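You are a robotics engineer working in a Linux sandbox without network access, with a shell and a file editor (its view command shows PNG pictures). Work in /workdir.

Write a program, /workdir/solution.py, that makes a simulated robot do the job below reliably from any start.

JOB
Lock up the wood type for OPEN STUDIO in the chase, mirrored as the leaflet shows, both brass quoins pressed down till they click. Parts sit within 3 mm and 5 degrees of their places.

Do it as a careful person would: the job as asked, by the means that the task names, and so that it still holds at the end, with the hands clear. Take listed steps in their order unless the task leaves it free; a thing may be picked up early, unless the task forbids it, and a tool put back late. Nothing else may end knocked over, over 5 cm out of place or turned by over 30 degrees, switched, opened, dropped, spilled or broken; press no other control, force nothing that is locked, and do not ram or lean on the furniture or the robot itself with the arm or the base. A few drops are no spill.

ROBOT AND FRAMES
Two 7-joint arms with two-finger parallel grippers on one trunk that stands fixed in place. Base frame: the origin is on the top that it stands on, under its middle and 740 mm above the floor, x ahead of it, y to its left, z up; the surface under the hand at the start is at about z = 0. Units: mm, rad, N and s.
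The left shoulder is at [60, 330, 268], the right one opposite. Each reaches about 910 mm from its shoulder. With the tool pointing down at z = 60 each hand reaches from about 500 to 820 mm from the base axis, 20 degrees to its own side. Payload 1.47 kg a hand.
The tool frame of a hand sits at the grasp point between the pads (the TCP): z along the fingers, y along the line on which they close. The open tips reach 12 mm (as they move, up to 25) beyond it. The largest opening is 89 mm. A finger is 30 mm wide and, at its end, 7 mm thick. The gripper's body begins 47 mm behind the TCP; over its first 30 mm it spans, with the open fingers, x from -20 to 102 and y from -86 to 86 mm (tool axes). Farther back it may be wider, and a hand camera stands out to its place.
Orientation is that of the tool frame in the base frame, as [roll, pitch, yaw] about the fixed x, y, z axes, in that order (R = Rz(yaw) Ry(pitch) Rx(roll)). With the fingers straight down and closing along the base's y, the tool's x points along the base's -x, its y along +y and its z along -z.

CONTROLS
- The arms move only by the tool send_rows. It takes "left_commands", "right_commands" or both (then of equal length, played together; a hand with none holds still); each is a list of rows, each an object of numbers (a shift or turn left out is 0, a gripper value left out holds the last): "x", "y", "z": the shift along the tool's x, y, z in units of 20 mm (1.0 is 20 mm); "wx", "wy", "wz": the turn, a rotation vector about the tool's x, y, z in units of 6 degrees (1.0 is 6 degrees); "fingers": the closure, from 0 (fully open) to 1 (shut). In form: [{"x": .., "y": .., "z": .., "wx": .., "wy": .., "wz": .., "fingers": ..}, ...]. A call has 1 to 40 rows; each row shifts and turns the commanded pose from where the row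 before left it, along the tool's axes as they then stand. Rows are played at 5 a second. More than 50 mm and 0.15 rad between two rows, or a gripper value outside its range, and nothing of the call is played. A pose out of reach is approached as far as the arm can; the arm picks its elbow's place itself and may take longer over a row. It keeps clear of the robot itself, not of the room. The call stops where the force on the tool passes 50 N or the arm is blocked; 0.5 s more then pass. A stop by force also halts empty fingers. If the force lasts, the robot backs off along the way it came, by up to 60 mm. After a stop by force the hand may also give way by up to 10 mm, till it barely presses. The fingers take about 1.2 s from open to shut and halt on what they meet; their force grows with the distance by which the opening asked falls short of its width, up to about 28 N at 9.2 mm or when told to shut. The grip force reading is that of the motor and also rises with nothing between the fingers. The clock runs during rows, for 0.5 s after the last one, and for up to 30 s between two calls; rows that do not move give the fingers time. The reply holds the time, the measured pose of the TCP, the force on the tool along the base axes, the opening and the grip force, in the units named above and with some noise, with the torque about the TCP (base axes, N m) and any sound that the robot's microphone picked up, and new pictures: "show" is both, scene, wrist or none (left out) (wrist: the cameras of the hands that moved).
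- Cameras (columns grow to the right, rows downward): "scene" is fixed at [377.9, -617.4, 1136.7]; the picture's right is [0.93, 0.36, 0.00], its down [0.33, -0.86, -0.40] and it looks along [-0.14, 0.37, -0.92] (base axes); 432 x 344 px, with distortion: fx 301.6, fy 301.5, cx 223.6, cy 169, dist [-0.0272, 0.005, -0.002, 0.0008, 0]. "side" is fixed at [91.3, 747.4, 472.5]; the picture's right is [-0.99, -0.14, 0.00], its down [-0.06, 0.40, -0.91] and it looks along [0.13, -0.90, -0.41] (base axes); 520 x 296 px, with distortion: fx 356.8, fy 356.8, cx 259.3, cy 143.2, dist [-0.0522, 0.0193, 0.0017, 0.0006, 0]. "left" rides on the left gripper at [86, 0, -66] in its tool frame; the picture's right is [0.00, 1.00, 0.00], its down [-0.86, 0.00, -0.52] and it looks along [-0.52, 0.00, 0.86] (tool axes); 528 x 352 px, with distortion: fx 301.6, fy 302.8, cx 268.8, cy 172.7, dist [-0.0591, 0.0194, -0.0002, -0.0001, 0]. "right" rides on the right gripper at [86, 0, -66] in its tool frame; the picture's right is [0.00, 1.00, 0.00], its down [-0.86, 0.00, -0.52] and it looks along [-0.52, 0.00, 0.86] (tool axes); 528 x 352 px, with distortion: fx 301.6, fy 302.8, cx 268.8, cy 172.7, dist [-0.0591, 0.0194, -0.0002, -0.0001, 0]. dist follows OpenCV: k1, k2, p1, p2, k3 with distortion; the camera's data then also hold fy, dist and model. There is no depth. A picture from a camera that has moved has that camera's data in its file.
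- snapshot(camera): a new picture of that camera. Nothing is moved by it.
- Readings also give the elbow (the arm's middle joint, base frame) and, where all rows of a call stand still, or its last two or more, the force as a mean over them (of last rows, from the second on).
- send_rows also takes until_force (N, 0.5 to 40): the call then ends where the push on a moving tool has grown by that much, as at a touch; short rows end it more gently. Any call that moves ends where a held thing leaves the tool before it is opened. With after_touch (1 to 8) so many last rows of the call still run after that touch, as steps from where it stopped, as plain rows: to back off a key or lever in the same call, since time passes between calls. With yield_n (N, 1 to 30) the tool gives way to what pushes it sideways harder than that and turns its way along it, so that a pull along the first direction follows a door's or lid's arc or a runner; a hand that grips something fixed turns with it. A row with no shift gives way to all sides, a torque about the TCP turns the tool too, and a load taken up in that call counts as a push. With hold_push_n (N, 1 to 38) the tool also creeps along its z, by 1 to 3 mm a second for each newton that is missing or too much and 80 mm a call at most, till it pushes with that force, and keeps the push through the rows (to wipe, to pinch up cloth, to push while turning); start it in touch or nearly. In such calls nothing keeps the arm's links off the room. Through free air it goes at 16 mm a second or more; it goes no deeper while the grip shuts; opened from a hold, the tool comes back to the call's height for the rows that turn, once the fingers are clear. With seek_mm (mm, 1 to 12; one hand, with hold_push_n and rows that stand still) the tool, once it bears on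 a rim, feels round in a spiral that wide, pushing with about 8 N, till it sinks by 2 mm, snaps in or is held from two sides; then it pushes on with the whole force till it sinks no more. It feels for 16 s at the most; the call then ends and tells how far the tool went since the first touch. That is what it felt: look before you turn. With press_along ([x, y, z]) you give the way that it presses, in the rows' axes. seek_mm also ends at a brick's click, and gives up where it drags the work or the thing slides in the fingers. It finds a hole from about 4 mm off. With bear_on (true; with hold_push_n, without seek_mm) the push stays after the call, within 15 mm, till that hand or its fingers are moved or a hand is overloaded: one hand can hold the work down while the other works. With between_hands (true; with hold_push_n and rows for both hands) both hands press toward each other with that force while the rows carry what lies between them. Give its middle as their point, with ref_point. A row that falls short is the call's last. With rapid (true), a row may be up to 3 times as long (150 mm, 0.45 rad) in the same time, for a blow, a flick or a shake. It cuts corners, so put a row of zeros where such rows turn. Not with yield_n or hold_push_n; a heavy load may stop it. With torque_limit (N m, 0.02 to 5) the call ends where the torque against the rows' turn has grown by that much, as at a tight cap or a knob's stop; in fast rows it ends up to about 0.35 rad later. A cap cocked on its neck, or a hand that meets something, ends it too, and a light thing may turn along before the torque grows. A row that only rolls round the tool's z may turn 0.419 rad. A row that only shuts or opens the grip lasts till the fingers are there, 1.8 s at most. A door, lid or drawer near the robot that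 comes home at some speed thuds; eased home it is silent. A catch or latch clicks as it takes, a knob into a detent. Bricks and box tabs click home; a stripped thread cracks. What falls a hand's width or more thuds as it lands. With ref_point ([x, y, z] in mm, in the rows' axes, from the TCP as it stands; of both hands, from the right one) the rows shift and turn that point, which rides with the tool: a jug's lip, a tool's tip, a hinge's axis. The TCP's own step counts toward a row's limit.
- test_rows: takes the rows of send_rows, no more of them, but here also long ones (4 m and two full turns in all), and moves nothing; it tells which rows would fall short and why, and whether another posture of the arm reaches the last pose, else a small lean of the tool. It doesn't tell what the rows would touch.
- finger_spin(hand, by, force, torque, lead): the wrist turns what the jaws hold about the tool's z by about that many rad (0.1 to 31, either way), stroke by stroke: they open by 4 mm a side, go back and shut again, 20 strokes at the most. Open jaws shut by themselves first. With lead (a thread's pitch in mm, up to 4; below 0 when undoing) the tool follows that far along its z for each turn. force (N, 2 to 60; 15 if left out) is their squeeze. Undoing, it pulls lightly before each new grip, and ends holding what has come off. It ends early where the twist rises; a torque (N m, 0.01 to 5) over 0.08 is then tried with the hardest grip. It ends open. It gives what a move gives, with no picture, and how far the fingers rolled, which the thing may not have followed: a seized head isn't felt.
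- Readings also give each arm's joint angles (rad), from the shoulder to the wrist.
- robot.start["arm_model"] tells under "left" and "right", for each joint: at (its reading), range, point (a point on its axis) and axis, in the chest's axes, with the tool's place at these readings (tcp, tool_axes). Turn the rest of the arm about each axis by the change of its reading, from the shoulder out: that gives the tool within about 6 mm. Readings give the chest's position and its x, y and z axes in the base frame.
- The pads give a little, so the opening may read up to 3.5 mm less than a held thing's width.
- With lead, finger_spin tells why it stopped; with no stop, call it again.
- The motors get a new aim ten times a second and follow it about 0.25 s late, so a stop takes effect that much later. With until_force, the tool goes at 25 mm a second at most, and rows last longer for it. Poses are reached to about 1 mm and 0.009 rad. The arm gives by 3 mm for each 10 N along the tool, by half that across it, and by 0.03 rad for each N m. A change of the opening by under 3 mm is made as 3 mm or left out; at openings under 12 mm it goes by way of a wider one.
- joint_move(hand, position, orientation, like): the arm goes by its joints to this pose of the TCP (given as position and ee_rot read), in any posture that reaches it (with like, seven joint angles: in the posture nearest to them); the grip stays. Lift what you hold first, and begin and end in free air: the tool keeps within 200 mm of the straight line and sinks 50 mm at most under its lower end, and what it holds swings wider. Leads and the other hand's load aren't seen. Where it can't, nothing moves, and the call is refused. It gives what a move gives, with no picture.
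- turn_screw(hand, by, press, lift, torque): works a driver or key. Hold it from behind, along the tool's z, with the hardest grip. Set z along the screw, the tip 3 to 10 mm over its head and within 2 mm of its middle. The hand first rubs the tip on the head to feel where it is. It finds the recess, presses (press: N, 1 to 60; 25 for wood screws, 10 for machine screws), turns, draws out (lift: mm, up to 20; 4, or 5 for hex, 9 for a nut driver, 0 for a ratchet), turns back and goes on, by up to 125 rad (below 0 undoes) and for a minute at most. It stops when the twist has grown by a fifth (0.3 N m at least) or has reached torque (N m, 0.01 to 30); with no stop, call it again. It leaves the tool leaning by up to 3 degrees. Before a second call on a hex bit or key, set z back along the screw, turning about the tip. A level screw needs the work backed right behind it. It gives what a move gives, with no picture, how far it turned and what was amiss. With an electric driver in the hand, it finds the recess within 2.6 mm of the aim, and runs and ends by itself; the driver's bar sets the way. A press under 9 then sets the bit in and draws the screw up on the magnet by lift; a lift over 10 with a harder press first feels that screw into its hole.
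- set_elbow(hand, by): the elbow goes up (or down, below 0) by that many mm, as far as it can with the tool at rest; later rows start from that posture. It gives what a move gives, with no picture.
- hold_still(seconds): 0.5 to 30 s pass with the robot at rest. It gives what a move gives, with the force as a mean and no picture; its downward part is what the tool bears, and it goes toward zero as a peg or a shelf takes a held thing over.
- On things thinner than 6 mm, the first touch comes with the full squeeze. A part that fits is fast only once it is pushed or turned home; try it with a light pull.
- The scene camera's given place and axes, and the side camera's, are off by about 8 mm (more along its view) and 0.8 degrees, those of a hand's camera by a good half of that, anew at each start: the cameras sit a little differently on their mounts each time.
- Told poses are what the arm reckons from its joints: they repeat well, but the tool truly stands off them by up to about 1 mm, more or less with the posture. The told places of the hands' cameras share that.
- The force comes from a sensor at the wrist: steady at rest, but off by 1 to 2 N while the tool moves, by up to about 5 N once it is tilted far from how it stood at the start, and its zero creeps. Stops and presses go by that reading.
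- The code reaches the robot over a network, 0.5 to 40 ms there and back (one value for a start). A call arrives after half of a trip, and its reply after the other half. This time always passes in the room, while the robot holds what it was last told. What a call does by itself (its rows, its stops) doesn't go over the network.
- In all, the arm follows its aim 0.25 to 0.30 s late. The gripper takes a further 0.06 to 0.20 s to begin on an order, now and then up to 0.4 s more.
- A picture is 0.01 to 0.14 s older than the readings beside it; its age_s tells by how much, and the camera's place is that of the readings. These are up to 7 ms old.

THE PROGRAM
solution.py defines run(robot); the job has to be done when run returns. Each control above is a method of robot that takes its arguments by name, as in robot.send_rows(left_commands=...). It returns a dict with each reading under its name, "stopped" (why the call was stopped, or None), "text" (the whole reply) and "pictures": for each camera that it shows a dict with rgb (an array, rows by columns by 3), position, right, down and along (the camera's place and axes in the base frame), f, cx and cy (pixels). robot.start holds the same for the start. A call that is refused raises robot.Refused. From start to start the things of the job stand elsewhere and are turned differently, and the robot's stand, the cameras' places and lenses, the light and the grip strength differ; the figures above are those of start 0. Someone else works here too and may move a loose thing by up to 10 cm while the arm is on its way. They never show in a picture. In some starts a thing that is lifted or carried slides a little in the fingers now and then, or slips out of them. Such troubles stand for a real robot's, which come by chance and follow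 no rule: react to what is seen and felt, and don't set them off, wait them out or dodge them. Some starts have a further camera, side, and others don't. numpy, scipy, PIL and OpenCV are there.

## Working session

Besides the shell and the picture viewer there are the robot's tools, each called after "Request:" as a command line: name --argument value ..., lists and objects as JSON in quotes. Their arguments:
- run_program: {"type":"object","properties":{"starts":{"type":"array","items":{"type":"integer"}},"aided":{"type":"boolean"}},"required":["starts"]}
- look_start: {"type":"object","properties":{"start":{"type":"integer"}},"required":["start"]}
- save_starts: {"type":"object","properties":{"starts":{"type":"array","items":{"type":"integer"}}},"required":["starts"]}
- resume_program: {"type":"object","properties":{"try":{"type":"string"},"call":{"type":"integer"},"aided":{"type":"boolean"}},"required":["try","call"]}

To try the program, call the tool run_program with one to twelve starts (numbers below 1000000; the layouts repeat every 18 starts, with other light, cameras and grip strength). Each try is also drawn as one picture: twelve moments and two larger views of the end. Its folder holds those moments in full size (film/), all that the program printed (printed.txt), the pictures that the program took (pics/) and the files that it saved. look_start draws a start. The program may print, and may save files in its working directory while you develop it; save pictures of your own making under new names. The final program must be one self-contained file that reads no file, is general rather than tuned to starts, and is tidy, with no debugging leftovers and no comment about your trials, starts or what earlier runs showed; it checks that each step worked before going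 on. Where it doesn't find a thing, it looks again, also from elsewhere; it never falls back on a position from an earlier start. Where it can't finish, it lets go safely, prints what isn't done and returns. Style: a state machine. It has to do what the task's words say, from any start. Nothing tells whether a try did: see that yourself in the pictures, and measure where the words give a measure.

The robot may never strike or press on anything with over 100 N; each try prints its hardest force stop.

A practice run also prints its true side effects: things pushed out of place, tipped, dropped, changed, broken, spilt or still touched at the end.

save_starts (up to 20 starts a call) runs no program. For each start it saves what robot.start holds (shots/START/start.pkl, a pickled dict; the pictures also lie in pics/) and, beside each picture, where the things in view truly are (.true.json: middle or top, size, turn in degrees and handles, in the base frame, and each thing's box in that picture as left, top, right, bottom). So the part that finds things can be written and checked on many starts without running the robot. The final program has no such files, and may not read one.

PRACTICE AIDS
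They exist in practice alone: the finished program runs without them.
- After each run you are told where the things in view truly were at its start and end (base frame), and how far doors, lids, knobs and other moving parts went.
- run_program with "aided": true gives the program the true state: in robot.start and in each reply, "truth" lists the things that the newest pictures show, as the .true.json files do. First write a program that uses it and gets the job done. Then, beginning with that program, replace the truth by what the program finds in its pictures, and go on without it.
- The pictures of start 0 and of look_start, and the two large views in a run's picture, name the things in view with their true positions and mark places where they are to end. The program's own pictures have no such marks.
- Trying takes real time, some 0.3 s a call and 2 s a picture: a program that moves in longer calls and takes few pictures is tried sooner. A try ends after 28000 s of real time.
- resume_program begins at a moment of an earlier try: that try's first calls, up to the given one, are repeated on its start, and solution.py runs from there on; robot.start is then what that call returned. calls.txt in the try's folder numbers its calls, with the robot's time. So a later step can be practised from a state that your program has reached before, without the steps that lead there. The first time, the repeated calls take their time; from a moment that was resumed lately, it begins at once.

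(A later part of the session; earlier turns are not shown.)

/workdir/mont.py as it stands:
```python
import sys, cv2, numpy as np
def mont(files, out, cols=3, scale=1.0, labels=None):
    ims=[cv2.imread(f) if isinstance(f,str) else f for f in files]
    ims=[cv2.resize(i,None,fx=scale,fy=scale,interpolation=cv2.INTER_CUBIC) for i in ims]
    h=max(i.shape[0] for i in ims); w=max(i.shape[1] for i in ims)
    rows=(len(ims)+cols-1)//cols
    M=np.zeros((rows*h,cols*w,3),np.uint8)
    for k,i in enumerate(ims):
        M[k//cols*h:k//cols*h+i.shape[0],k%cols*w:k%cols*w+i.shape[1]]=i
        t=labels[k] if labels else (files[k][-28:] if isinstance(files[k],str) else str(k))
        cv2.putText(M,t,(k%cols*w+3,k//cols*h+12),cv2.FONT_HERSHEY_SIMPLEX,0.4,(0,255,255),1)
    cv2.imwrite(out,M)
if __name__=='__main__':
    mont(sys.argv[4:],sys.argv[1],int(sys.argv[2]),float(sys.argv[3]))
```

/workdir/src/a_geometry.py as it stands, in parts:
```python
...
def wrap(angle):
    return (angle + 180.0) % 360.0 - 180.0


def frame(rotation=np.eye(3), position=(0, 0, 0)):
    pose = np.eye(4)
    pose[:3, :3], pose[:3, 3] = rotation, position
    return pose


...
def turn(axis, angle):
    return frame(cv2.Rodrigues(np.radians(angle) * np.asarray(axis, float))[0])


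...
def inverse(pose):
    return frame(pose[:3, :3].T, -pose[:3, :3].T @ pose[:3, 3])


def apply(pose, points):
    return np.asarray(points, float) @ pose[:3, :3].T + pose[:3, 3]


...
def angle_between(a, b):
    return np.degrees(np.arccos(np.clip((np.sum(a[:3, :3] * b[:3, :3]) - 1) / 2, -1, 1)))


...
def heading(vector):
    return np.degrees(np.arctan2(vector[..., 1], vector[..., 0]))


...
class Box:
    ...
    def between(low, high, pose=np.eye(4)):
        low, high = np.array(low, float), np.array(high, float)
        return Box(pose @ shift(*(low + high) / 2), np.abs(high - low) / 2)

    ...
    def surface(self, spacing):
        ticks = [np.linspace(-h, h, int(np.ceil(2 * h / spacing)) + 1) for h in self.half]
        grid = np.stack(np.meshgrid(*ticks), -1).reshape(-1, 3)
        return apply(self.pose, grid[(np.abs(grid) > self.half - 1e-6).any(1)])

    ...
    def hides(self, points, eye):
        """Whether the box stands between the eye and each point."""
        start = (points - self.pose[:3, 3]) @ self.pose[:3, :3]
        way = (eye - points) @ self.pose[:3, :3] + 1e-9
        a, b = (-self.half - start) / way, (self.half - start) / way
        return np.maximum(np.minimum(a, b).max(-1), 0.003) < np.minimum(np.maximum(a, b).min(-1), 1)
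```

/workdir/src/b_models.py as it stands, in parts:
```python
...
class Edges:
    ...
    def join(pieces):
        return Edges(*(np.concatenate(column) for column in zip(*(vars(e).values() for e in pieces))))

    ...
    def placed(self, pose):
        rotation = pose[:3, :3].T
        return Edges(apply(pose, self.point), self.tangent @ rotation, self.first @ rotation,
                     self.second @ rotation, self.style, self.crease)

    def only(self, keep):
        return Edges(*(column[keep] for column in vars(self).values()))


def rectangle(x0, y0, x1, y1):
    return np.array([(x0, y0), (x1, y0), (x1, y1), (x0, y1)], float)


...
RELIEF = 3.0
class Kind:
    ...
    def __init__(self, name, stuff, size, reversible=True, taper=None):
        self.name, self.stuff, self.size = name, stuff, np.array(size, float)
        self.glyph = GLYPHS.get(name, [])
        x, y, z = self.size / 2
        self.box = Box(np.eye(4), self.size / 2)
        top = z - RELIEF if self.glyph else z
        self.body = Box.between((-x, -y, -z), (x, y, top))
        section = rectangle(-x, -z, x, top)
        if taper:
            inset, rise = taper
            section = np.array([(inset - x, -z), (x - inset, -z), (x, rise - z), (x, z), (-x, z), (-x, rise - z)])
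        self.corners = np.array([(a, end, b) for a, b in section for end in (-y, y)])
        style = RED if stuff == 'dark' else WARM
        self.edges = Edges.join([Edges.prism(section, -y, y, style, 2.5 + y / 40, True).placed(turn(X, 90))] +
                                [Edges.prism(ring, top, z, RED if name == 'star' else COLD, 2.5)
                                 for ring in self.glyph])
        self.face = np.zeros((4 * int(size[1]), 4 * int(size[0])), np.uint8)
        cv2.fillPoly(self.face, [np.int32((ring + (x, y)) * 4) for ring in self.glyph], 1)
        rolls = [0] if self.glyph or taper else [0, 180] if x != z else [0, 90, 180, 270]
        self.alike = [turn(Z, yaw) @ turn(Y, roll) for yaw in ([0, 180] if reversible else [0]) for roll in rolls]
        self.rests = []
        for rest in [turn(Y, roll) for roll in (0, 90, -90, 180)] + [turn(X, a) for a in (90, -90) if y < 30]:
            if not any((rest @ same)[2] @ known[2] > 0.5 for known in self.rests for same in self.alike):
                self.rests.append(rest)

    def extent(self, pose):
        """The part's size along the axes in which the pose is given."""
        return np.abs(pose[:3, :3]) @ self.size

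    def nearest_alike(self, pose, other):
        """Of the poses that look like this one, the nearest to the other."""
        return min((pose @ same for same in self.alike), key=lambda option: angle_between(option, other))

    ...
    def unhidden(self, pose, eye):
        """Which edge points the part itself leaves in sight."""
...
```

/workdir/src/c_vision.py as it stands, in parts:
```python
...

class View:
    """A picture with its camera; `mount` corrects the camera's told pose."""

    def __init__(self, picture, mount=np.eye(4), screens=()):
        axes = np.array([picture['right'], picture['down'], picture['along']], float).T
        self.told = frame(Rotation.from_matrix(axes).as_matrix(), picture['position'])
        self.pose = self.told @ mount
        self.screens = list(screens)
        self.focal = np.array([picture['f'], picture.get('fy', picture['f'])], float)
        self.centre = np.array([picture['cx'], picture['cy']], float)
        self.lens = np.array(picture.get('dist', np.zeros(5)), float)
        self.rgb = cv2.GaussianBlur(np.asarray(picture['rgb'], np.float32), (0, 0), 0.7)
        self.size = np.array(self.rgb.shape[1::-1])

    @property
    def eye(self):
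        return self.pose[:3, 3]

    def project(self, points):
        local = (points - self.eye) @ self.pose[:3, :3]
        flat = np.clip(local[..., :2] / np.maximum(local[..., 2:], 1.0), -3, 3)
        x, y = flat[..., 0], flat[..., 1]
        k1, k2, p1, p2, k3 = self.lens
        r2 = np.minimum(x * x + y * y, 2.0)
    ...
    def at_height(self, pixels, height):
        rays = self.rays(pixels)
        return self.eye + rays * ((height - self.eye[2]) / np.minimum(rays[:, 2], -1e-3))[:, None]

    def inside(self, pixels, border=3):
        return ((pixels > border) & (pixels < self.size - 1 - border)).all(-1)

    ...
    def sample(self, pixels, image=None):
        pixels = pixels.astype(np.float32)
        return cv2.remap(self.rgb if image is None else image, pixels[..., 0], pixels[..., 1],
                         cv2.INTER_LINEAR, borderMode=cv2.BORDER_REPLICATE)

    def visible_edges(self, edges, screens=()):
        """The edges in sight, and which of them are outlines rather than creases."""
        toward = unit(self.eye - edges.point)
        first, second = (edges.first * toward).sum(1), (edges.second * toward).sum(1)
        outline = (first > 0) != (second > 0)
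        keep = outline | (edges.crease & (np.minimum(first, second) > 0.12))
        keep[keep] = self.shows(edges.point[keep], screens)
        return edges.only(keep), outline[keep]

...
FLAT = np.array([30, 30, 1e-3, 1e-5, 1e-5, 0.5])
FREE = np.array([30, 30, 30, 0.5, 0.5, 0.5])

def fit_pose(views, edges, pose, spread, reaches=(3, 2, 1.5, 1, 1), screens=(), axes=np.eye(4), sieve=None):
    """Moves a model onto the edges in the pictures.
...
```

```bash
cd /workdir && python3 - <<'E'
import re
s=open('src/c_vision.py').read()
old=s[s.index('class View:'):s.index('    @property\n    def eye')]
new='''def ramp(value, low, high):
    return np.clip((value - low) / (high - low), 0, 1)


class View:
    """A picture, the pose of its camera, and the boxes that stand in its way."""

    def __init__(self, picture, pose=None, screens=()):
        axes = np.array([picture['right'], picture['down'], picture['along']], float).T
        self.pose = frame(Rotation.from_matrix(axes).as_matrix(), picture['position']) if pose is None else pose
        self.screens = list(screens)
        self.focal = np.array([picture['f'], picture.get('fy', picture['f'])], float)
        self.centre = np.array([picture['cx'], picture['cy']], float)
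        self.lens = np.array(picture.get('dist', np.zeros(5)), float)
        self.rgb = cv2.GaussianBlur(np.asarray(picture['rgb'], np.float32), (0, 0), 0.7)
        self.size = np.array(self.rgb.shape[1::-1])
        chroma = -np.diff(np.log(self.rgb + 8), axis=2)
        grey = (np.abs(chroma.sum(2)) < 0.22) & (self.rgb[..., 1] > 45)
        self.chroma = chroma - (np.median(chroma[grey], 0) if grey.any() else 0)
        self.red = ramp(self.chroma[..., 0] - self.chroma[..., 1], 0.25, 0.4)
        self.warm = ramp(self.chroma.sum(2), 0.1, 0.3) * (1 - self.red)

'''
s=s.replace(old,new)
s=s.replace('''    def visible_edges(self''','''    def paint(self, image, rings, value, origin=0.0, scale=1):
        """Fills rings of 3-D points into an image that begins at the pixel `origin`."""
        cv2.fillPoly(image, [np.int32(16 * ((self.project(ring) - origin + 0.5) * scale - 0.5)) for ring in rings],
                     value, shift=4)

    def paint_solid(self, image, corners, value, origin=0.0, scale=1):
        if (((corners - self.eye) @ self.pose[:3, 2]) > 5).all():
            hull = cv2.convexHull(np.float32(self.project(corners)), returnPoints=False)
            self.paint(image, [corners[hull[:, 0]]], value, origin, scale)

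    def covered(self, boxes, border=0):
        """The pixels that the boxes and the view's own screens take up."""
        mask = np.zeros(self.size[::-1], np.uint8)
        for box in itertools.chain(self.screens, boxes):
            self.paint_solid(mask, box.corners(), 1)
        return cv2.dilate(mask, np.ones((2 * border + 1,) * 2, np.uint8)) > 0

    def visible_edges(self''')
open('src/c_vision.py','w').write(s)
E
cat > src/d_finding.py <<'E'
# ------------------------------------------------------------------------------------ finding things

TABLE = Box.between((-60, -740, -40), (790, 740, 0))
HUES = dict(dark=(10, 34), wood=(37, 56), brass=(44, 90))


@dataclass(eq=False)
class Part:
    """A part as last seen. `score` says how well it matched, `grain` is that picture's mm per pixel."""
    kind: Kind
    pose: np.ndarray
    score: float = 0.0
    grain: float = 9.0

    @property
    def middle(self):
        return self.pose[:3, 3]

    @property
    def box(self):
        return self.kind.box.placed(self.pose)

    @property
    def body(self):
        return self.kind.body.placed(self.pose)


def likeness(view, kind, pose, hidden):
    """How well the part's outline, face and colour at this pose match the picture, from 0 to 1."""
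    corners = apply(pose, kind.corners)
    pixels = view.project(corners)
    low = np.clip(np.int32(pixels.min(0)) - 5, 0, view.size)
    high = np.clip(np.int32(pixels.max(0)) + 6, 0, view.size)
    if (high - low < 12).any():
        return 0.0
    drawn = np.zeros(3 * (high - low)[::-1], np.float32)
    view.paint_solid(drawn, corners, 1, low, 3)
    near = cv2.dilate(drawn[1::3, 1::3], np.ones((7, 7))) > 0
    if kind.glyph and apply(inverse(pose), view.eye)[2] > kind.size[2] / 2:
        for height in kind.size[2] / 2 - np.linspace(0, RELIEF, 3):
            rings = [apply(pose, np.c_[ring, np.full(len(ring), height)]) for ring in kind.glyph]
            view.paint(drawn, rings, 0, low, 3)
    drawn = cv2.GaussianBlur(cv2.resize(drawn, tuple(high - low), interpolation=cv2.INTER_AREA), (0, 0), 1.0)
    window = np.s_[low[1]:high[1], low[0]:high[0]]
    use = near & ~hidden[window]
    drawn, seen = ramp(drawn[use], 0.05, 0.7), view.warm[window][use]
    if drawn.sum() < 20:
        return 0.0
    overlap = 1 - ((drawn - seen) ** 2).sum() / (np.maximum(drawn, seen) ** 2).sum()
    hue = heading((drawn * seen) @ view.chroma[window][use])
    least, most = HUES[kind.stuff]
    return overlap * (1 - 0.4 * ramp(max(least - hue, hue - most), 0, 10))


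def match(views, kind, pose, spread, reaches, screens=(), axes=np.eye(4), hidden=None):
    """Fits a part to the pictures from a pose near the true one."""
    pose, support, count = fit_pose(views, kind.edges, pose, spread, reaches, screens, axes, kind.unhidden)
    masks = [view.covered(screens) for view in views] if hidden is None else [hidden]
    look = np.mean([likeness(view, kind, pose, mask) for view, mask in zip(views, masks)])
    grain = min(np.linalg.norm(view.eye - pose[:3, 3]) / view.focal[0] for view in views)
    return Part(kind, pose, 0.6 * look + 0.4 * support if count >= 20 else 0.0, grain)


def footprints(view, ground, ignored, screens, step=1.5):
    """Rectangles (pose, width, length) of the wood or brass things that stand on a level, and if each is seen whole."""
    rim = view.at_height(rectangle(0, 0, *view.size), ground)[:, :2]
    low = np.maximum(np.maximum(rim.min(0), view.eye[:2] - 500), TABLE.corners().min(0)[:2])
    high = np.minimum(np.minimum(rim.max(0), view.eye[:2] + 500), TABLE.corners().max(0)[:2])
    if (high - low < 20).any():
        return []
    grid = np.stack(np.meshgrid(*(np.arange(a, b, step) for a, b in zip(low, high)), [ground]), -1)[:, :, 0]
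    warm = np.float32(view.warm * ~ignored)
    blind = np.float32(view.covered(screens))
    disc = cv2.getStructuringElement(cv2.MORPH_ELLIPSE, (7, 7))
    standing, unseen = np.ones(grid.shape[:2], np.uint8), np.zeros(grid.shape[:2], np.uint8)
    for height in (2, 8, 14):
        pixels = view.project(grid + height * Z)
        out = ~view.inside(pixels, 1) | (view.sample(pixels, blind) > 0.5)
        standing &= cv2.morphologyEx(np.uint8((view.sample(pixels, warm) > 0.4) & ~out), cv2.MORPH_CLOSE, disc)
        unseen |= out
    unseen = cv2.dilate(unseen, disc)
    count, labels, stats, _ = cv2.connectedComponentsWithStats(standing)
    found = []
    for label in np.flatnonzero(stats[1:, cv2.CC_STAT_AREA] * step ** 2 > 170) + 1:
        cells = labels == label
        centre, (width, length), angle = cv2.minAreaRect(np.float32(grid[cells][:, :2]))
        if width > length:
            width, length, angle = length, width, angle + 90
        found.append((shift(*centre, ground) @ turn(Z, angle), width + step, length + step, not unseen[cells].any()))
    return found


def identify(view, footprint, width, length, fallen=(), screens=()):
    """The parts that could stand on this footprint, the best match first. Kinds in `fallen` may lie any way up."""
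    hidden = view.covered(screens)
    reach = max(2.5, 4 * view.focal[0] / np.linalg.norm(view.eye - footprint[:3, 3]))
    options = []
    for kind in KINDS:
        for rest in kind.rests if kind in fallen else kind.rests[:1 if kind.glyph else 2]:
            tried = []
            for yaw in (0, 90, 180, 270):
                lie = turn(Z, yaw) @ rest
                across, along, height = kind.extent(lie)
                if -10 < width - across < 11 and -13 < length - along < 11 and \
                        all(angle_between(kind.nearest_alike(lie, other), other) > 1 for other in tried):
                    tried.append(lie)
                    options.append(match([view], kind, footprint @ shift(z=height / 2) @ lie, FLAT,
                                         (reach, 2, 1.2), screens, hidden=hidden))
    return sorted(options, key=lambda part: -part.score)


def find_chase(views):
    """The chase's rough pose from its red head bar, or None."""
    best, pose = 0.0, None
    for view in views:
        count, labels, stats, _ = cv2.connectedComponentsWithStats(np.uint8((view.red > 0.9) & (view.rgb[..., 0] > 70)))
        for label in np.flatnonzero(stats[1:, cv2.CC_STAT_AREA] > 40) + 1:
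            points = view.at_height(np.argwhere(labels == label)[:, ::-1], STONE_HEIGHT + WALL_HEIGHT)
            centre, (width, length), angle = cv2.minAreaRect(np.float32(points[:, :2]))
            if width > length:
                width, length, angle = length, width, angle + 90
            if abs(length - WIDTH) > 25 or not 8 < width < 40 or TABLE.gap(np.array([*centre, 0])) > 0:
                continue
            for yaw in (angle + 90, angle - 90):
                guess = shift(*centre, STONE_HEIGHT) @ turn(Z, yaw) @ shift(WIDTH / 2, -WALL / 2)
                guess, support, seen = fit_pose([view], CHASE_EDGES, guess, LOOSE, (5, 4, 3, 2, 1.5, 1))
                worth = (support - 0.35) * seen / np.linalg.norm(view.eye - guess[:3, 3])
                if worth > best:
                    best, pose = worth, shift(*guess[:2, 3], STONE_HEIGHT) @ turn(Z, heading(guess[:2, 0]))
    return pose


def find_leaflet(views, chase):
    """The pose of the leaflet that stands beyond the chase's head, and how well the pictures bear it out."""
    edges = SHEET_EDGES.only(SHEET_EDGES.first[:, 2] > 0.1)
    inner, outer = (apply(np.eye(4), edges.point + k * edges.second) for k in (-5, 9))
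    ahead = chase @ shift(-WIDTH / 2, 0, -STONE_HEIGHT) @ turn(Z, 90)
    grid = np.stack(np.meshgrid(np.arange(50, 260, 7), np.arange(-200, 200, 7), [0]), -1).reshape(-1, 1, 3)
    best, pose = -np.inf, None
    for yaw in range(-20, 21, 2):
        total = 0
        for view in views:
            light = np.log(cv2.blur(view.rgb[..., 2], (3, 3)) + 8)
            a, b = (view.project(apply(ahead, grid + apply(turn(Z, yaw), ring[::2]))) for ring in (inner, outer))
            light[view.covered([STONE.placed(chase)], 2)] = np.nan
            contrast = np.nan_to_num(np.clip(view.sample(a, light) - view.sample(b, light), -0.3, 0.3) - 0.1)
            total = total + (contrast * view.inside(a) * view.inside(b)).sum(1)
        if total.max() > best:
            best, pose = total.max(), ahead @ shift(*grid[total.argmax(), 0]) @ turn(Z, yaw)
    pose, support, count = fit_pose(views, SHEET_EDGES, pose, FLAT, (6, 4, 3, 3))
    return pose, best

E
sed -i 's/^FREE = np.array(\[30, 30, 30, 0.5, 0.5, 0.5\])/LOOSE = np.array([30, 30, 8, 0.01, 0.01, 0.5])\nFREE = np.array([30, 30, 30, 0.5, 0.5, 0.5])/' src/c_vision.py
cat > t7.py <<'E'
for f in ('a_geometry','b_models','c_vision','d_finding'): exec(open(f'src/{f}.py').read())
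import pickle,json,glob,time
from mont import *
np.set_printoptions(precision=1,suppress=True,linewidth=170)
def fingers(T,w=88.8,m=4):
    return [Box.between((-15-m,s*(w/2-m),-50),(15+m,s*(w/2+14+m),12+m),T) for s in (1,-1)]+[Box.between((-20,s*(w/2-m),-60),(20,s*(w/2+45),-25),T) for s in (1,-1)]
ims=[]
for s in range(0,18):
    d=pickle.load(open(f'shots/{s}/start.pkl','rb'))
    V={h:View(p,screens=fingers(frame(Rotation.from_euler('xyz',d[h+'_ee_rot']).as_matrix(),d[h+'_position'])) if h in('left','right') else ()) for h,p in d['pictures'].items()}
    t=time.time();C=find_chase(list(V.values()));t1=time.time()
    if C is None: print(s,'none');continue
    L,b=find_leaflet([V['left'],V['right']],C)
    print(s,apply(C,CHASE_MIDDLE),round(heading(C[:2,1]),1),'leaflet',L[:2,3]-apply(C,CHASE_MIDDLE)[:2],round(heading(L[:2,0]),1),round(b,1),round(t1-t,2),round(time.time()-t1,2))
    v=V['scene'];im=d['pictures']['scene']['rgb'][:,:,::-1].copy()
    for p in v.project(np.r_[apply(L,SHEET_EDGES.point),apply(C,CHASE_EDGES.point[::3])]): cv2.circle(im,tuple(np.int32(p)),1,(0,255,0),-1)
    ims.append(im)
mont(ims,'v/a.png',6,.72)
E
python3 t7.py
```

```text
0 [ 364.2 -170.3   20. ] -0.2 leaflet [182.1  56.6] -0.6 5.4 0.09 1.42
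1 [368.  -70.4  20. ] -0.4 leaflet [221.1 -28.7] 4.0 7.1 0.09 1.38
2 [320.7  77.2  20. ] -0.1 leaflet [233.5  -0.1] -0.0 12.8 0.12 1.42
3 [ 371.2 -165.9   20. ] -0.0 leaflet [235.5   1.3] 0.0 7.6 0.08 1.55
4 [371.  28.  20.] -0.3 leaflet [216.4 -16.2] 3.0 13.6 0.09 1.6
5 [373.1 128.8  20. ] -0.5 leaflet [228.1 -15.7] -1.0 10.8 0.09 1.4
6 [322.6 174.2  20. ] -0.1 leaflet [207.7 -28.4] -9.2 11.8 0.08 1.42
7 [ 366.3 -169.1   20. ] 0.7 leaflet [233.9  38.3] 0.1 8.5 0.06 1.6
8 [ 376.5 -162.3   20. ] 0.2 leaflet [225.7 -22.8] 1.3 10.7 0.06 1.41
9 [374.4  25.5  20. ] 0.2 leaflet [230.5   8.8] 1.1 7.6 0.08 1.56
10 [370.6  32.1  20. ] -0.0 leaflet [240.2  47.2] 0.4 8.6 0.11 1.45
11 [ 363.9 -178.8   20. ] -0.2 leaflet [220.6 -57.2] 4.8 12.0 0.09 1.56
12 [357.3 132.6  20. ] 0.1 leaflet [246.1  13.2] 1.5 10.2 0.06 1.46
13 [323.4 131.5  20. ] 0.2 leaflet [227.7   2.8] 0.1 9.2 0.08 1.62
14 [374.2 134.5  20. ] -0.0 leaflet [209.9   1.3] -1.6 8.6 0.09 1.52
15 [366.8  34.2  20. ] -0.1 leaflet [234.3  -4.7] 1.2 11.0 0.09 1.5
16 [365.9 228.1  20. ] 0.1 leaflet [229.9   3.4] -1.5 11.9 0.12 1.52
17 [369.  -63.6  20. ] 0.2 leaflet [211.7 -51.9] 2.4 12.7 0.1 1.47
```

View /workdir/v/a.png

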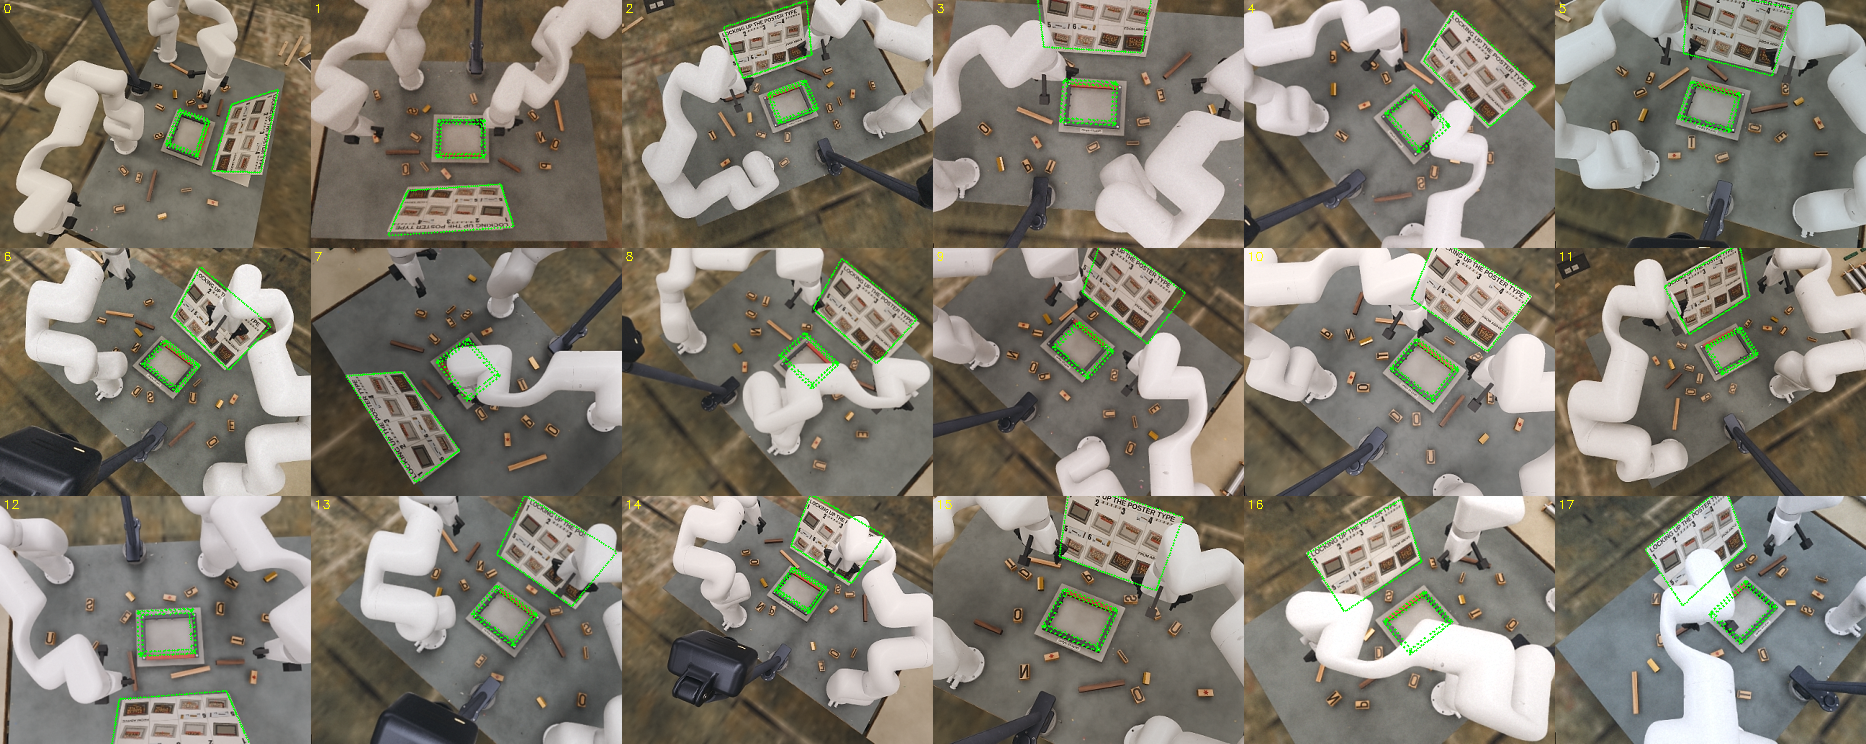

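```bash
cd /workdir && cat > devtruth.py <<'E'
def true_kind(name):
    if name.startswith('letter'): return BLOCKS[name.split()[1].upper()]
    return {'star block':BLOCKS['star'],'thin reglet':REGLET,'long spacing bar':LONG_BAR,'short spacing bar':SHORT_BAR,'short quoin':SHORT_QUOIN,'long quoin':LONG_QUOIN}.get(name)
def draw(v,im,part,col=(0,255,0),sc=1):
    e,o=v.visible_edges(part.kind.edges.only(part.kind.unhidden(part.pose,v.eye)).placed(part.pose))
    for p in v.project(e.point): 
        q=np.int32(np.round((p+.5)*sc-.5)); im[max(q[1],0):q[1]+1,max(q[0],0):q[0]+1]=col
E
cat > t8.py <<'E'
for f in ('a_geometry','b_models','c_vision','d_finding'): exec(open(f'src/{f}.py').read())
exec(open('devtruth.py').read())
import pickle,json,glob,time
from mont import *
np.set_printoptions(precision=1,suppress=True,linewidth=170)
def fingers(T,w=88.8,m=4):
    return [Box.between((-15-m,s*(w/2-m),-50),(15+m,s*(w/2+14+m),12+m),T) for s in (1,-1)]+[Box.between((-20,s*(w/2-m),-60),(20,s*(w/2+45),-25),T) for s in (1,-1)]
ims=[];R=[];t0=time.time()
for s in range(0,18):
    d=pickle.load(open(f'shots/{s}/start.pkl','rb'))
    T=[t for f in glob.glob(f'shots/{s}/pics/*.true.json') for t in json.load(open(f))['things']]
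    V={h:View(p,screens=fingers(frame(Rotation.from_euler('xyz',d[h+'_ee_rot']).as_matrix(),d[h+'_position'])) if h in('left','right') else ()) for h,p in d['pictures'].items()}
    C=find_chase(list(V.values())); L,b=find_leaflet([V['left'],V['right']],C)
    for h in ('left','right'):
        v=V[h]; scr=[SHEET.placed(L)]
        for fp,w,l,whole in footprints(v,0,v.covered(scr+[STONE.placed(C)],2),scr):
            t=min(T,key=lambda t:np.linalg.norm(t['centre'][:2]-fp[:2,3])); e=np.linalg.norm(t['centre'][:2]-fp[:2,3])
            k=true_kind(t['name']) if e<25 else None
            if not whole: continue
            o=identify(v,fp,w,l,screens=scr)
            ok=bool(o) and o[0].kind is k
            if ok and not k.name in 'star O N S I' and k.glyph: ok=abs(wrap(heading(o[0].pose[:2,0])-t['yaw']))<10
            line=f"{s} {h} {k.name if k else None} {fp[:2,3]} {w:.0f}x{l:.0f} g{o[0].grain if o else 0:.2f} "+' '.join(f'{p.kind.name}:{p.score:.2f}' for p in o[:3])
            if ok: R.append((o[0].score,o[0].score-(o[1].score if len(o)>1 else 0),line))
            else: print('BAD',line)
print(len(R),time.time()-t0)
for r in sorted(R)[:12]: print(r[2])
print()
for r in sorted(R,key=lambda r:r[1])[:14]: print(r[2])
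print(np.percentile([r[0] for r in R],[10,50,90]))
E
OMP_NUM_THREADS=1 python3 t8.py
```

```text
BAD 0 left O [483.9 213.7] 36x62 g0.00 
BAD 0 right O [ 116.7 -475.3] 41x56 g1.49 U:0.77 U:0.76 N:0.61
BAD 1 left star [ 534.5 -134.6] 34x56 g1.53 P:0.65 T:0.62 U:0.62
BAD 1 right star [ 547.8 -125.7] 29x65 g1.63 long quoin:0.79 long quoin:0.79
BAD 2 left None [334.5 297.7] 28x62 g1.38 long quoin:0.89 long quoin:0.85
BAD 2 left None [678.6 730.7] 18x52 g2.37 long quoin:0.49 long quoin:0.49 long quoin:0.49
BAD 3 left star [ 507.4 -384.3] 35x57 g1.80 P:0.66 U:0.66 U:0.65
BAD 3 right star [ 508.6 -379.7] 28x62 g1.50 long quoin:0.80 long quoin:0.79
BAD 4 left E [ 527.6 -148.2] 32x62 g1.90 long quoin:0.70 long quoin:0.68
BAD 6 left None [377.  421.5] 27x63 g1.42 long quoin:0.81 long quoin:0.79
BAD 10 left S [ 563.7 -102.1] 34x62 g0.00 
BAD 10 left None [324.7 306.8] 26x59 g1.45 long quoin:0.86 long quoin:0.79 long quoin:0.72
BAD 10 right I [555.5  37.3] 24x57 g1.81 long quoin:0.74 long quoin:0.67 long quoin:0.67
BAD 11 left None [448.1 123. ] 27x63 g1.42 long quoin:0.80 long quoin:0.79
BAD 12 right O [ 519.2 -132.6] 37x59 g1.11 U:0.74 U:0.73 O:0.72
BAD 14 left D [406. 532.] 36x56 g1.04 O:0.78 D:0.78 D:0.70
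BAD 15 left S [ 526.6 -104.4] 35x62 g0.00 
BAD 15 left P [551.3  86.4] 38x56 g1.32 D:0.71 U:0.71 S:0.70
BAD 15 left None [452.1 245.2] 28x61 g1.19 long quoin:0.91 long quoin:0.87 star:0.52
BAD 15 left T [481.9 397.1] 32x61 g1.41 long quoin:0.66 long quoin:0.65
BAD 15 right S [ 532.9 -107.7] 39x57 g1.32 O:0.72 D:0.69 U:0.68
BAD 15 right P [556.5  85.5] 34x65 g0.00 
BAD 16 left S [537.2 247.3] 34x63 g0.00 
BAD 16 left None [450.3 419.5] 28x63 g1.52 long quoin:0.85 long quoin:0.81
BAD 17 left N [676.4 149.1] 41x61 g1.82 U:0.74 U:0.74 N:0.72
BAD 17 left None [463.3 343.4] 26x61 g1.58 long quoin:0.87 long quoin:0.84 long quoin:0.73
109 37.73088073730469
11 left N [517.5  23.4] 38x58 g1.42 N:0.70 U:0.68 U:0.66
13 left N [454.5 370.2] 39x57 g1.35 N:0.70 U:0.67 U:0.65
6 left O [561.5 508.9] 38x60 g1.64 O:0.70 U:0.68 U:0.68
4 left D [412.1 258.9] 36x57 g1.31 D:0.70 O:0.70 U:0.67
1 left N [361.3 310.1] 40x58 g1.40 N:0.71 U:0.69 U:0.69
2 left N [484.7 203. ] 39x59 g1.57 N:0.71 U:0.68 U:0.68
8 right S [ 543.7 -291.7] 35x61 g1.57 S:0.72 P:0.66 T:0.65
4 left O [408.2 348.9] 38x57 g1.37 O:0.72 U:0.69 U:0.69
14 right long bar [ 514.4 -211.7] 21x158 g1.38 long bar:0.72 reglet:0.59 reglet:0.49
2 right U [ 438.6 -218.1] 36x56 g1.20 U:0.73 O:0.68 U:0.66
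4 right I [ 522.  -215.4] 22x56 g1.53 I:0.73 long quoin:0.70 E:0.62
8 left S [ 538.  -294.4] 37x55 g1.66 S:0.73 P:0.65 P:0.65

4 left D [412.1 258.9] 36x57 g1.31 D:0.70 O:0.70 U:0.67
9 left D [546.4  76. ] 36x60 g1.22 D:0.80 O:0.79 D:0.71
15 left D [466.6 322.6] 36x59 g1.27 D:0.75 O:0.75 U:0.70
6 left reglet [398. 583.] 23x161 g1.46 reglet:0.82 reglet:0.80 long bar:0.53
16 left D [357.3 432.3] 36x58 g1.41 D:0.84 O:0.83 D:0.75
11 left N [517.5  23.4] 38x58 g1.42 N:0.70 U:0.68 U:0.66
10 right short quoin [ 301.2 -317. ] 26x45 g1.46 short quoin:0.88 short quoin:0.86 short quoin:0.74
7 left D [445.2  15.4] 36x56 g1.08 D:0.74 O:0.72 D:0.65
1 left N [361.3 310.1] 40x58 g1.40 N:0.71 U:0.69 U:0.69
4 right O [ 518.4 -292.7] 41x57 g1.61 O:0.77 U:0.75 U:0.74
4 right I [ 522.  -215.4] 22x56 g1.53 I:0.73 long quoin:0.70 E:0.62
4 right short quoin [ 400.8 -204.3] 27x45 g1.38 short quoin:0.87 short quoin:0.85 long quoin:0.65
6 left O [561.5 508.9] 38x60 g1.64 O:0.70 U:0.68 U:0.68
4 left O [408.2 348.9] 38x57 g1.37 O:0.72 U:0.69 U:0.69
[0.7 0.8 0.9]
```

```bash
cd /workdir && cat > t9.py <<'E'
for f in ('a_geometry','b_models','c_vision','d_finding'): exec(open(f'src/{f}.py').read())
import pickle
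from mont import *
ims=[]
for s,h,p in ((0,'left',(484,213)),(1,'right',(540,-130)),(15,'left',(553,85)),(4,'left',(412,260)),(14,'right',(514,-211))):
    d=pickle.load(open(f'shots/{s}/start.pkl','rb'));v=View(d['pictures'][h]);u=np.int32(v.project(np.array([*p,12.])))
    w=np.s_[u[1]-35:u[1]+35,u[0]-35:u[0]+35];rgb=d['pictures'][h]['rgb'][w]
    g=lambda a:np.repeat(np.uint8(np.clip(a,0,1)*255)[...,None],3,2)
    ims+=[rgb[...,::-1].copy(),g(v.warm[w]),g((rgb[...,0]*1.-rgb[...,2])/120),g(v.chroma[w].sum(2))]
mont([cv2.resize(i,None,fx=4,fy=4,interpolation=0) for i in ims],'v/a.png',4,1)
E
python3 t9.py
```

```text
(no output)
```

View /workdir/v/a.png

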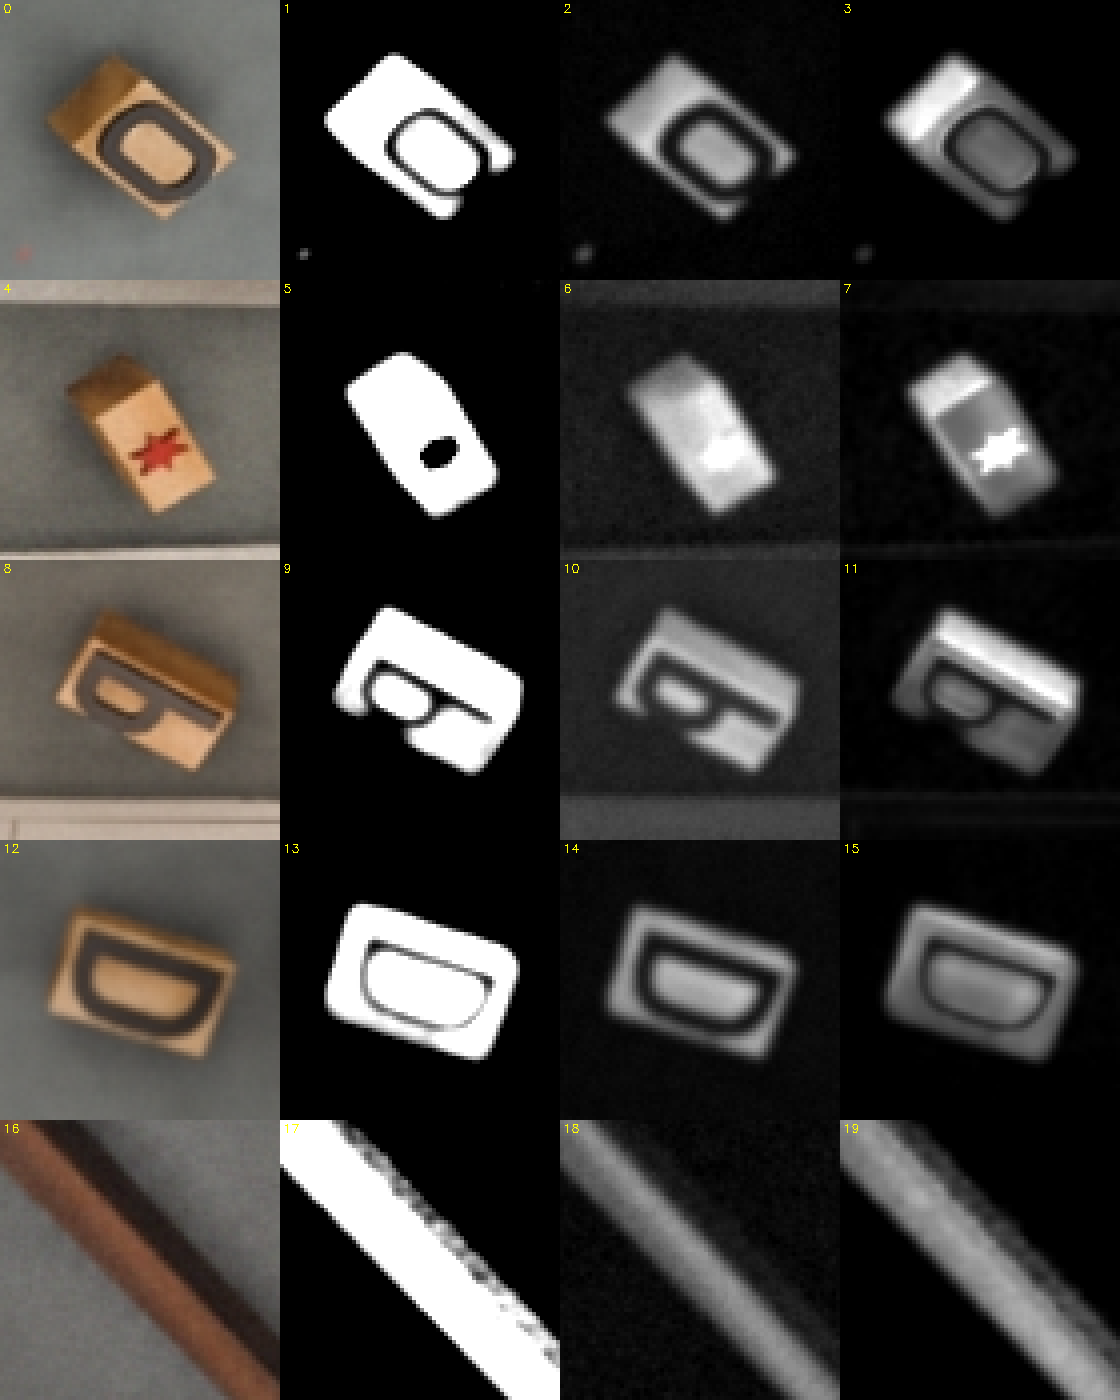

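```bash
cd /workdir && python3 - <<'E'
s=open('src/b_models.py').read()
s=s.replace('''        self.corners = np.array([(a, end, b) for a, b in section for end in (-y, y)])
''','''        near, far = (np.array([(a, end, b) for a, b in section]) for end in (-y, y))
        self.corners = np.r_[near, far]
        self.faces = [near, far[::-1]] + [np.array([near[k], near[k - 1], far[k - 1], far[k]]) for k in range(len(near))]
        self.core = Box(self.body.pose, self.body.half - 2).surface(6)
''')
open('src/b_models.py','w').write(s)
s=open('src/d_finding.py').read()
a=s.index('def likeness');b=s.index('def footprints')
s=s[:a]+'''def likeness(view, kind, pose, screens=()):
    """How much of the picture round this pose the part's faces explain, each with one colour, from 0 to 1."""
    pixels = view.project(apply(pose, kind.box.corners()))
    low = np.clip(np.int32(pixels.min(0)) - 5, 0, view.size)
    high = np.clip(np.int32(pixels.max(0)) + 6, 0, view.size)
    if (high - low < 12).any():
        return 0.0
    eye = apply(inverse(pose), view.eye)
    faces = [face for face in kind.faces if np.cross(face[1] - face[0], face[2] - face[1]) @ (eye - face[0]) > 0]
    labels = np.zeros(3 * (high - low)[::-1], np.uint8)
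    for label, face in enumerate(faces, 3):
        view.paint(labels, [apply(pose, face)], label, low, 3)
    body = labels > 0
    for depth in np.linspace(RELIEF, 0, 4) if kind.glyph else ():
        rings = [apply(pose, np.c_[ring, np.full(len(ring), kind.size[2] / 2 - depth)]) for ring in kind.glyph]
        relief = np.zeros_like(labels)
        view.paint(relief, rings, 1, low, 3)
        facing = eye[2] > kind.size[2] / 2
        labels[(relief > 0) & (facing | ~body)] = 1 if facing and depth == 0 else 2
    outline = labels[1::3, 1::3] > 0
    use = cv2.dilate(np.uint8(outline), np.ones((9, 9))) > 0
    core = apply(pose, kind.core)
    for screen in itertools.chain(view.screens, screens):
        mask = np.zeros(use.shape, np.uint8)
        view.paint_solid(mask, screen.corners(), 1, low)
        if mask.any():
            use &= (cv2.dilate(mask, np.ones((3, 3))) == 0) | (outline & ~screen.hides(core, view.eye).any())
    if (use & outline).sum() < 60:
        return 0.0
    layers = np.stack([cv2.resize(np.float32(labels == label), tuple(high - low), interpolation=cv2.INTER_AREA)
                       for label in range(3 + len(faces))], -1)
    window = np.s_[low[1]:high[1], low[0]:high[0]]
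    rgb = view.rgb[window][use]
    total = unexplained = 0.0
    for blur, seen in ((1.0, rgb.mean(1, keepdims=True)), (1.4, 1.5 * np.diff(rgb, axis=1))):
        drawn = cv2.GaussianBlur(layers, (0, 0), blur)[use]
        ridge = 0.05 * np.eye(drawn.shape[1])
        seen = seen - seen.mean(0)
        unexplained += ((seen - drawn @ np.linalg.solve(drawn.T @ drawn + ridge, drawn.T @ seen)) ** 2).sum()
        total += (seen ** 2).sum() + 9 * len(seen)
    matter = drawn[:, 3:].sum(1) ** 4
    chroma = matter @ view.chroma[window][use] / max(matter.sum(), 1e-6)
    least, most = HUES[kind.stuff]
    fitting = ramp(chroma.sum(), 0.08, 0.2) * (1 - 0.4 * ramp(max(least - heading(chroma), heading(chroma) - most), 0, 10))
    if kind.glyph and drawn[:, 1].max() > 0.7:
        ink = drawn[:, 1] ** 4 @ view.chroma[window][use] / (drawn[:, 1] ** 4).sum()
        fitting *= 0.6 + 0.4 * ramp(ink[0] - chroma[0] if kind.name == 'star' else (chroma - ink).sum(), 0, 0.08)
    return fitting * (1 - unexplained / total)


def match(views, kind, pose, spread, reaches, screens=(), axes=np.eye(4)):
    """Fits a part to the pictures from a pose near the true one."""
    pose, support, count = fit_pose(views, kind.edges, pose, spread, reaches, screens, axes, kind.unhidden)
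    look = np.mean([likeness(view, kind, pose, screens) for view in views])
    grain = min(np.linalg.norm(view.eye - pose[:3, 3]) / view.focal[0] for view in views)
    return Part(kind, pose, 0.7 * look + 0.3 * support if count >= 20 else 0.0, grain)


'''+s[b:]
s=s.replace("    hidden = view.covered(screens)\n    reach = max(2.5, 4 * view.focal[0] / np.linalg.norm(view.eye - footprint[:3, 3]))\n","    grain = np.linalg.norm(view.eye - footprint[:3, 3]) / view.focal[0]\n    width, length, reach = width - 4 * grain, length - 4 * grain, max(2.5, 4 / grain)\n")
s=s.replace("(reach, 2, 1.2), screens, hidden=hidden))","(reach, 2, 1.2), screens))")
s=s.replace("if -10 < width - across < 11 and -13 < length - along < 11","if abs(width - across) < 10 and abs(length - along) < 12")
s=s.replace("for height in (2, 8, 14):","for height in (1, 8, 15):")
open('src/d_finding.py','w').write(s)
E
OMP_NUM_THREADS=1 python3 t8.py
```

```text
BAD 2 left None [334.3 297.7] 28x61 g1.38 long quoin:0.93 long quoin:0.82 long quoin:0.56
BAD 2 left None [679.4 731.4] 16x51 g2.39 short quoin:0.42 I:0.24
BAD 6 left None [377.  421.7] 27x63 g1.42 long quoin:0.88 long quoin:0.83 long quoin:0.79
BAD 10 left None [324.7 306.8] 25x59 g1.45 long quoin:0.87 long quoin:0.78 long quoin:0.69
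BAD 11 left None [447.9 122.9] 27x62 g1.42 long quoin:0.87 long quoin:0.85 long quoin:0.79
BAD 15 left None [452.  245.1] 28x60 g1.19 long quoin:0.95 long quoin:0.91 long quoin:0.65
BAD 16 left None [450.1 419.6] 27x62 g1.52 long quoin:0.89 long quoin:0.83 long quoin:0.76
BAD 17 left None [463.8 343.4] 25x59 g1.58 long quoin:0.91 long quoin:0.88 long quoin:0.78
126 42.31945490837097
13 left short bar [493.9 445.6] 20x113 g1.37 short bar:0.75
10 left S [ 563.2 -102. ] 33x60 g1.76 S:0.75 E:0.55 D:0.55
8 left reglet [406.8  73.6] 22x156 g1.35 reglet:0.77 reglet:0.58 long bar:0.48
1 left I [ 501.7 -233.1] 21x53 g1.64 I:0.79 long quoin:0.51 long quoin:0.49
16 left S [537.2 247.3] 34x61 g1.85 S:0.79 O:0.57 D:0.54
1 left short bar [493.9 156.3] 19x112 g1.34 short bar:0.79
4 left E [ 527.5 -148.1] 31x60 g1.89 E:0.79 P:0.54 long quoin:0.53
13 left N [454.5 369.8] 39x56 g1.35 N:0.79 U:0.57 U:0.54
5 left reglet [461.4 334.8] 20x156 g1.14 reglet:0.80 reglet:0.74 long bar:0.51
12 left reglet [508. 219.] 21x156 g1.53 reglet:0.80 reglet:0.75 long bar:0.57
10 left I [553.6  30.4] 20x54 g1.61 I:0.81 short quoin:0.64 long quoin:0.61
10 left short bar [440.7 455. ] 21x112 g1.78 short bar:0.81

10 right short quoin [ 301.1 -316.9] 25x45 g1.46 short quoin:0.91 short quoin:0.89 short quoin:0.79
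4 right short quoin [ 400.6 -204.3] 27x44 g1.38 short quoin:0.91 short quoin:0.89 short quoin:0.72
5 right short quoin [ 485.9 -217.2] 26x44 g1.12 short quoin:0.95 short quoin:0.92 short quoin:0.67
6 left reglet [398.  582.8] 22x161 g1.46 reglet:0.87 reglet:0.84 long bar:0.55
13 left reglet [468.2 580.4] 21x157 g1.37 reglet:0.81 reglet:0.77 long bar:0.53
6 left O [561.6 508.8] 37x60 g1.64 O:0.85 D:0.80 D:0.78
0 right short quoin [ 382.7 -610.6] 25x46 g1.81 short quoin:0.90 short quoin:0.85 short quoin:0.77
12 left reglet [508. 219.] 21x156 g1.53 reglet:0.80 reglet:0.75 long bar:0.57
9 left reglet [499.2 175.3] 22x162 g1.18 reglet:0.84 reglet:0.78 long bar:0.53
16 left D [357.2 432.4] 35x57 g1.41 D:0.92 O:0.86 D:0.76
4 right O [ 517.9 -292.9] 39x56 g1.61 O:0.87 D:0.81 D:0.80
5 left reglet [461.4 334.8] 20x156 g1.14 reglet:0.80 reglet:0.74 long bar:0.51
17 left O [522.2 254. ] 39x57 g1.55 O:0.88 D:0.81 D:0.81
0 right O [ 116.6 -475.3] 39x56 g1.49 O:0.90 D:0.82 D:0.81
[0.8 0.9 0.9]
```

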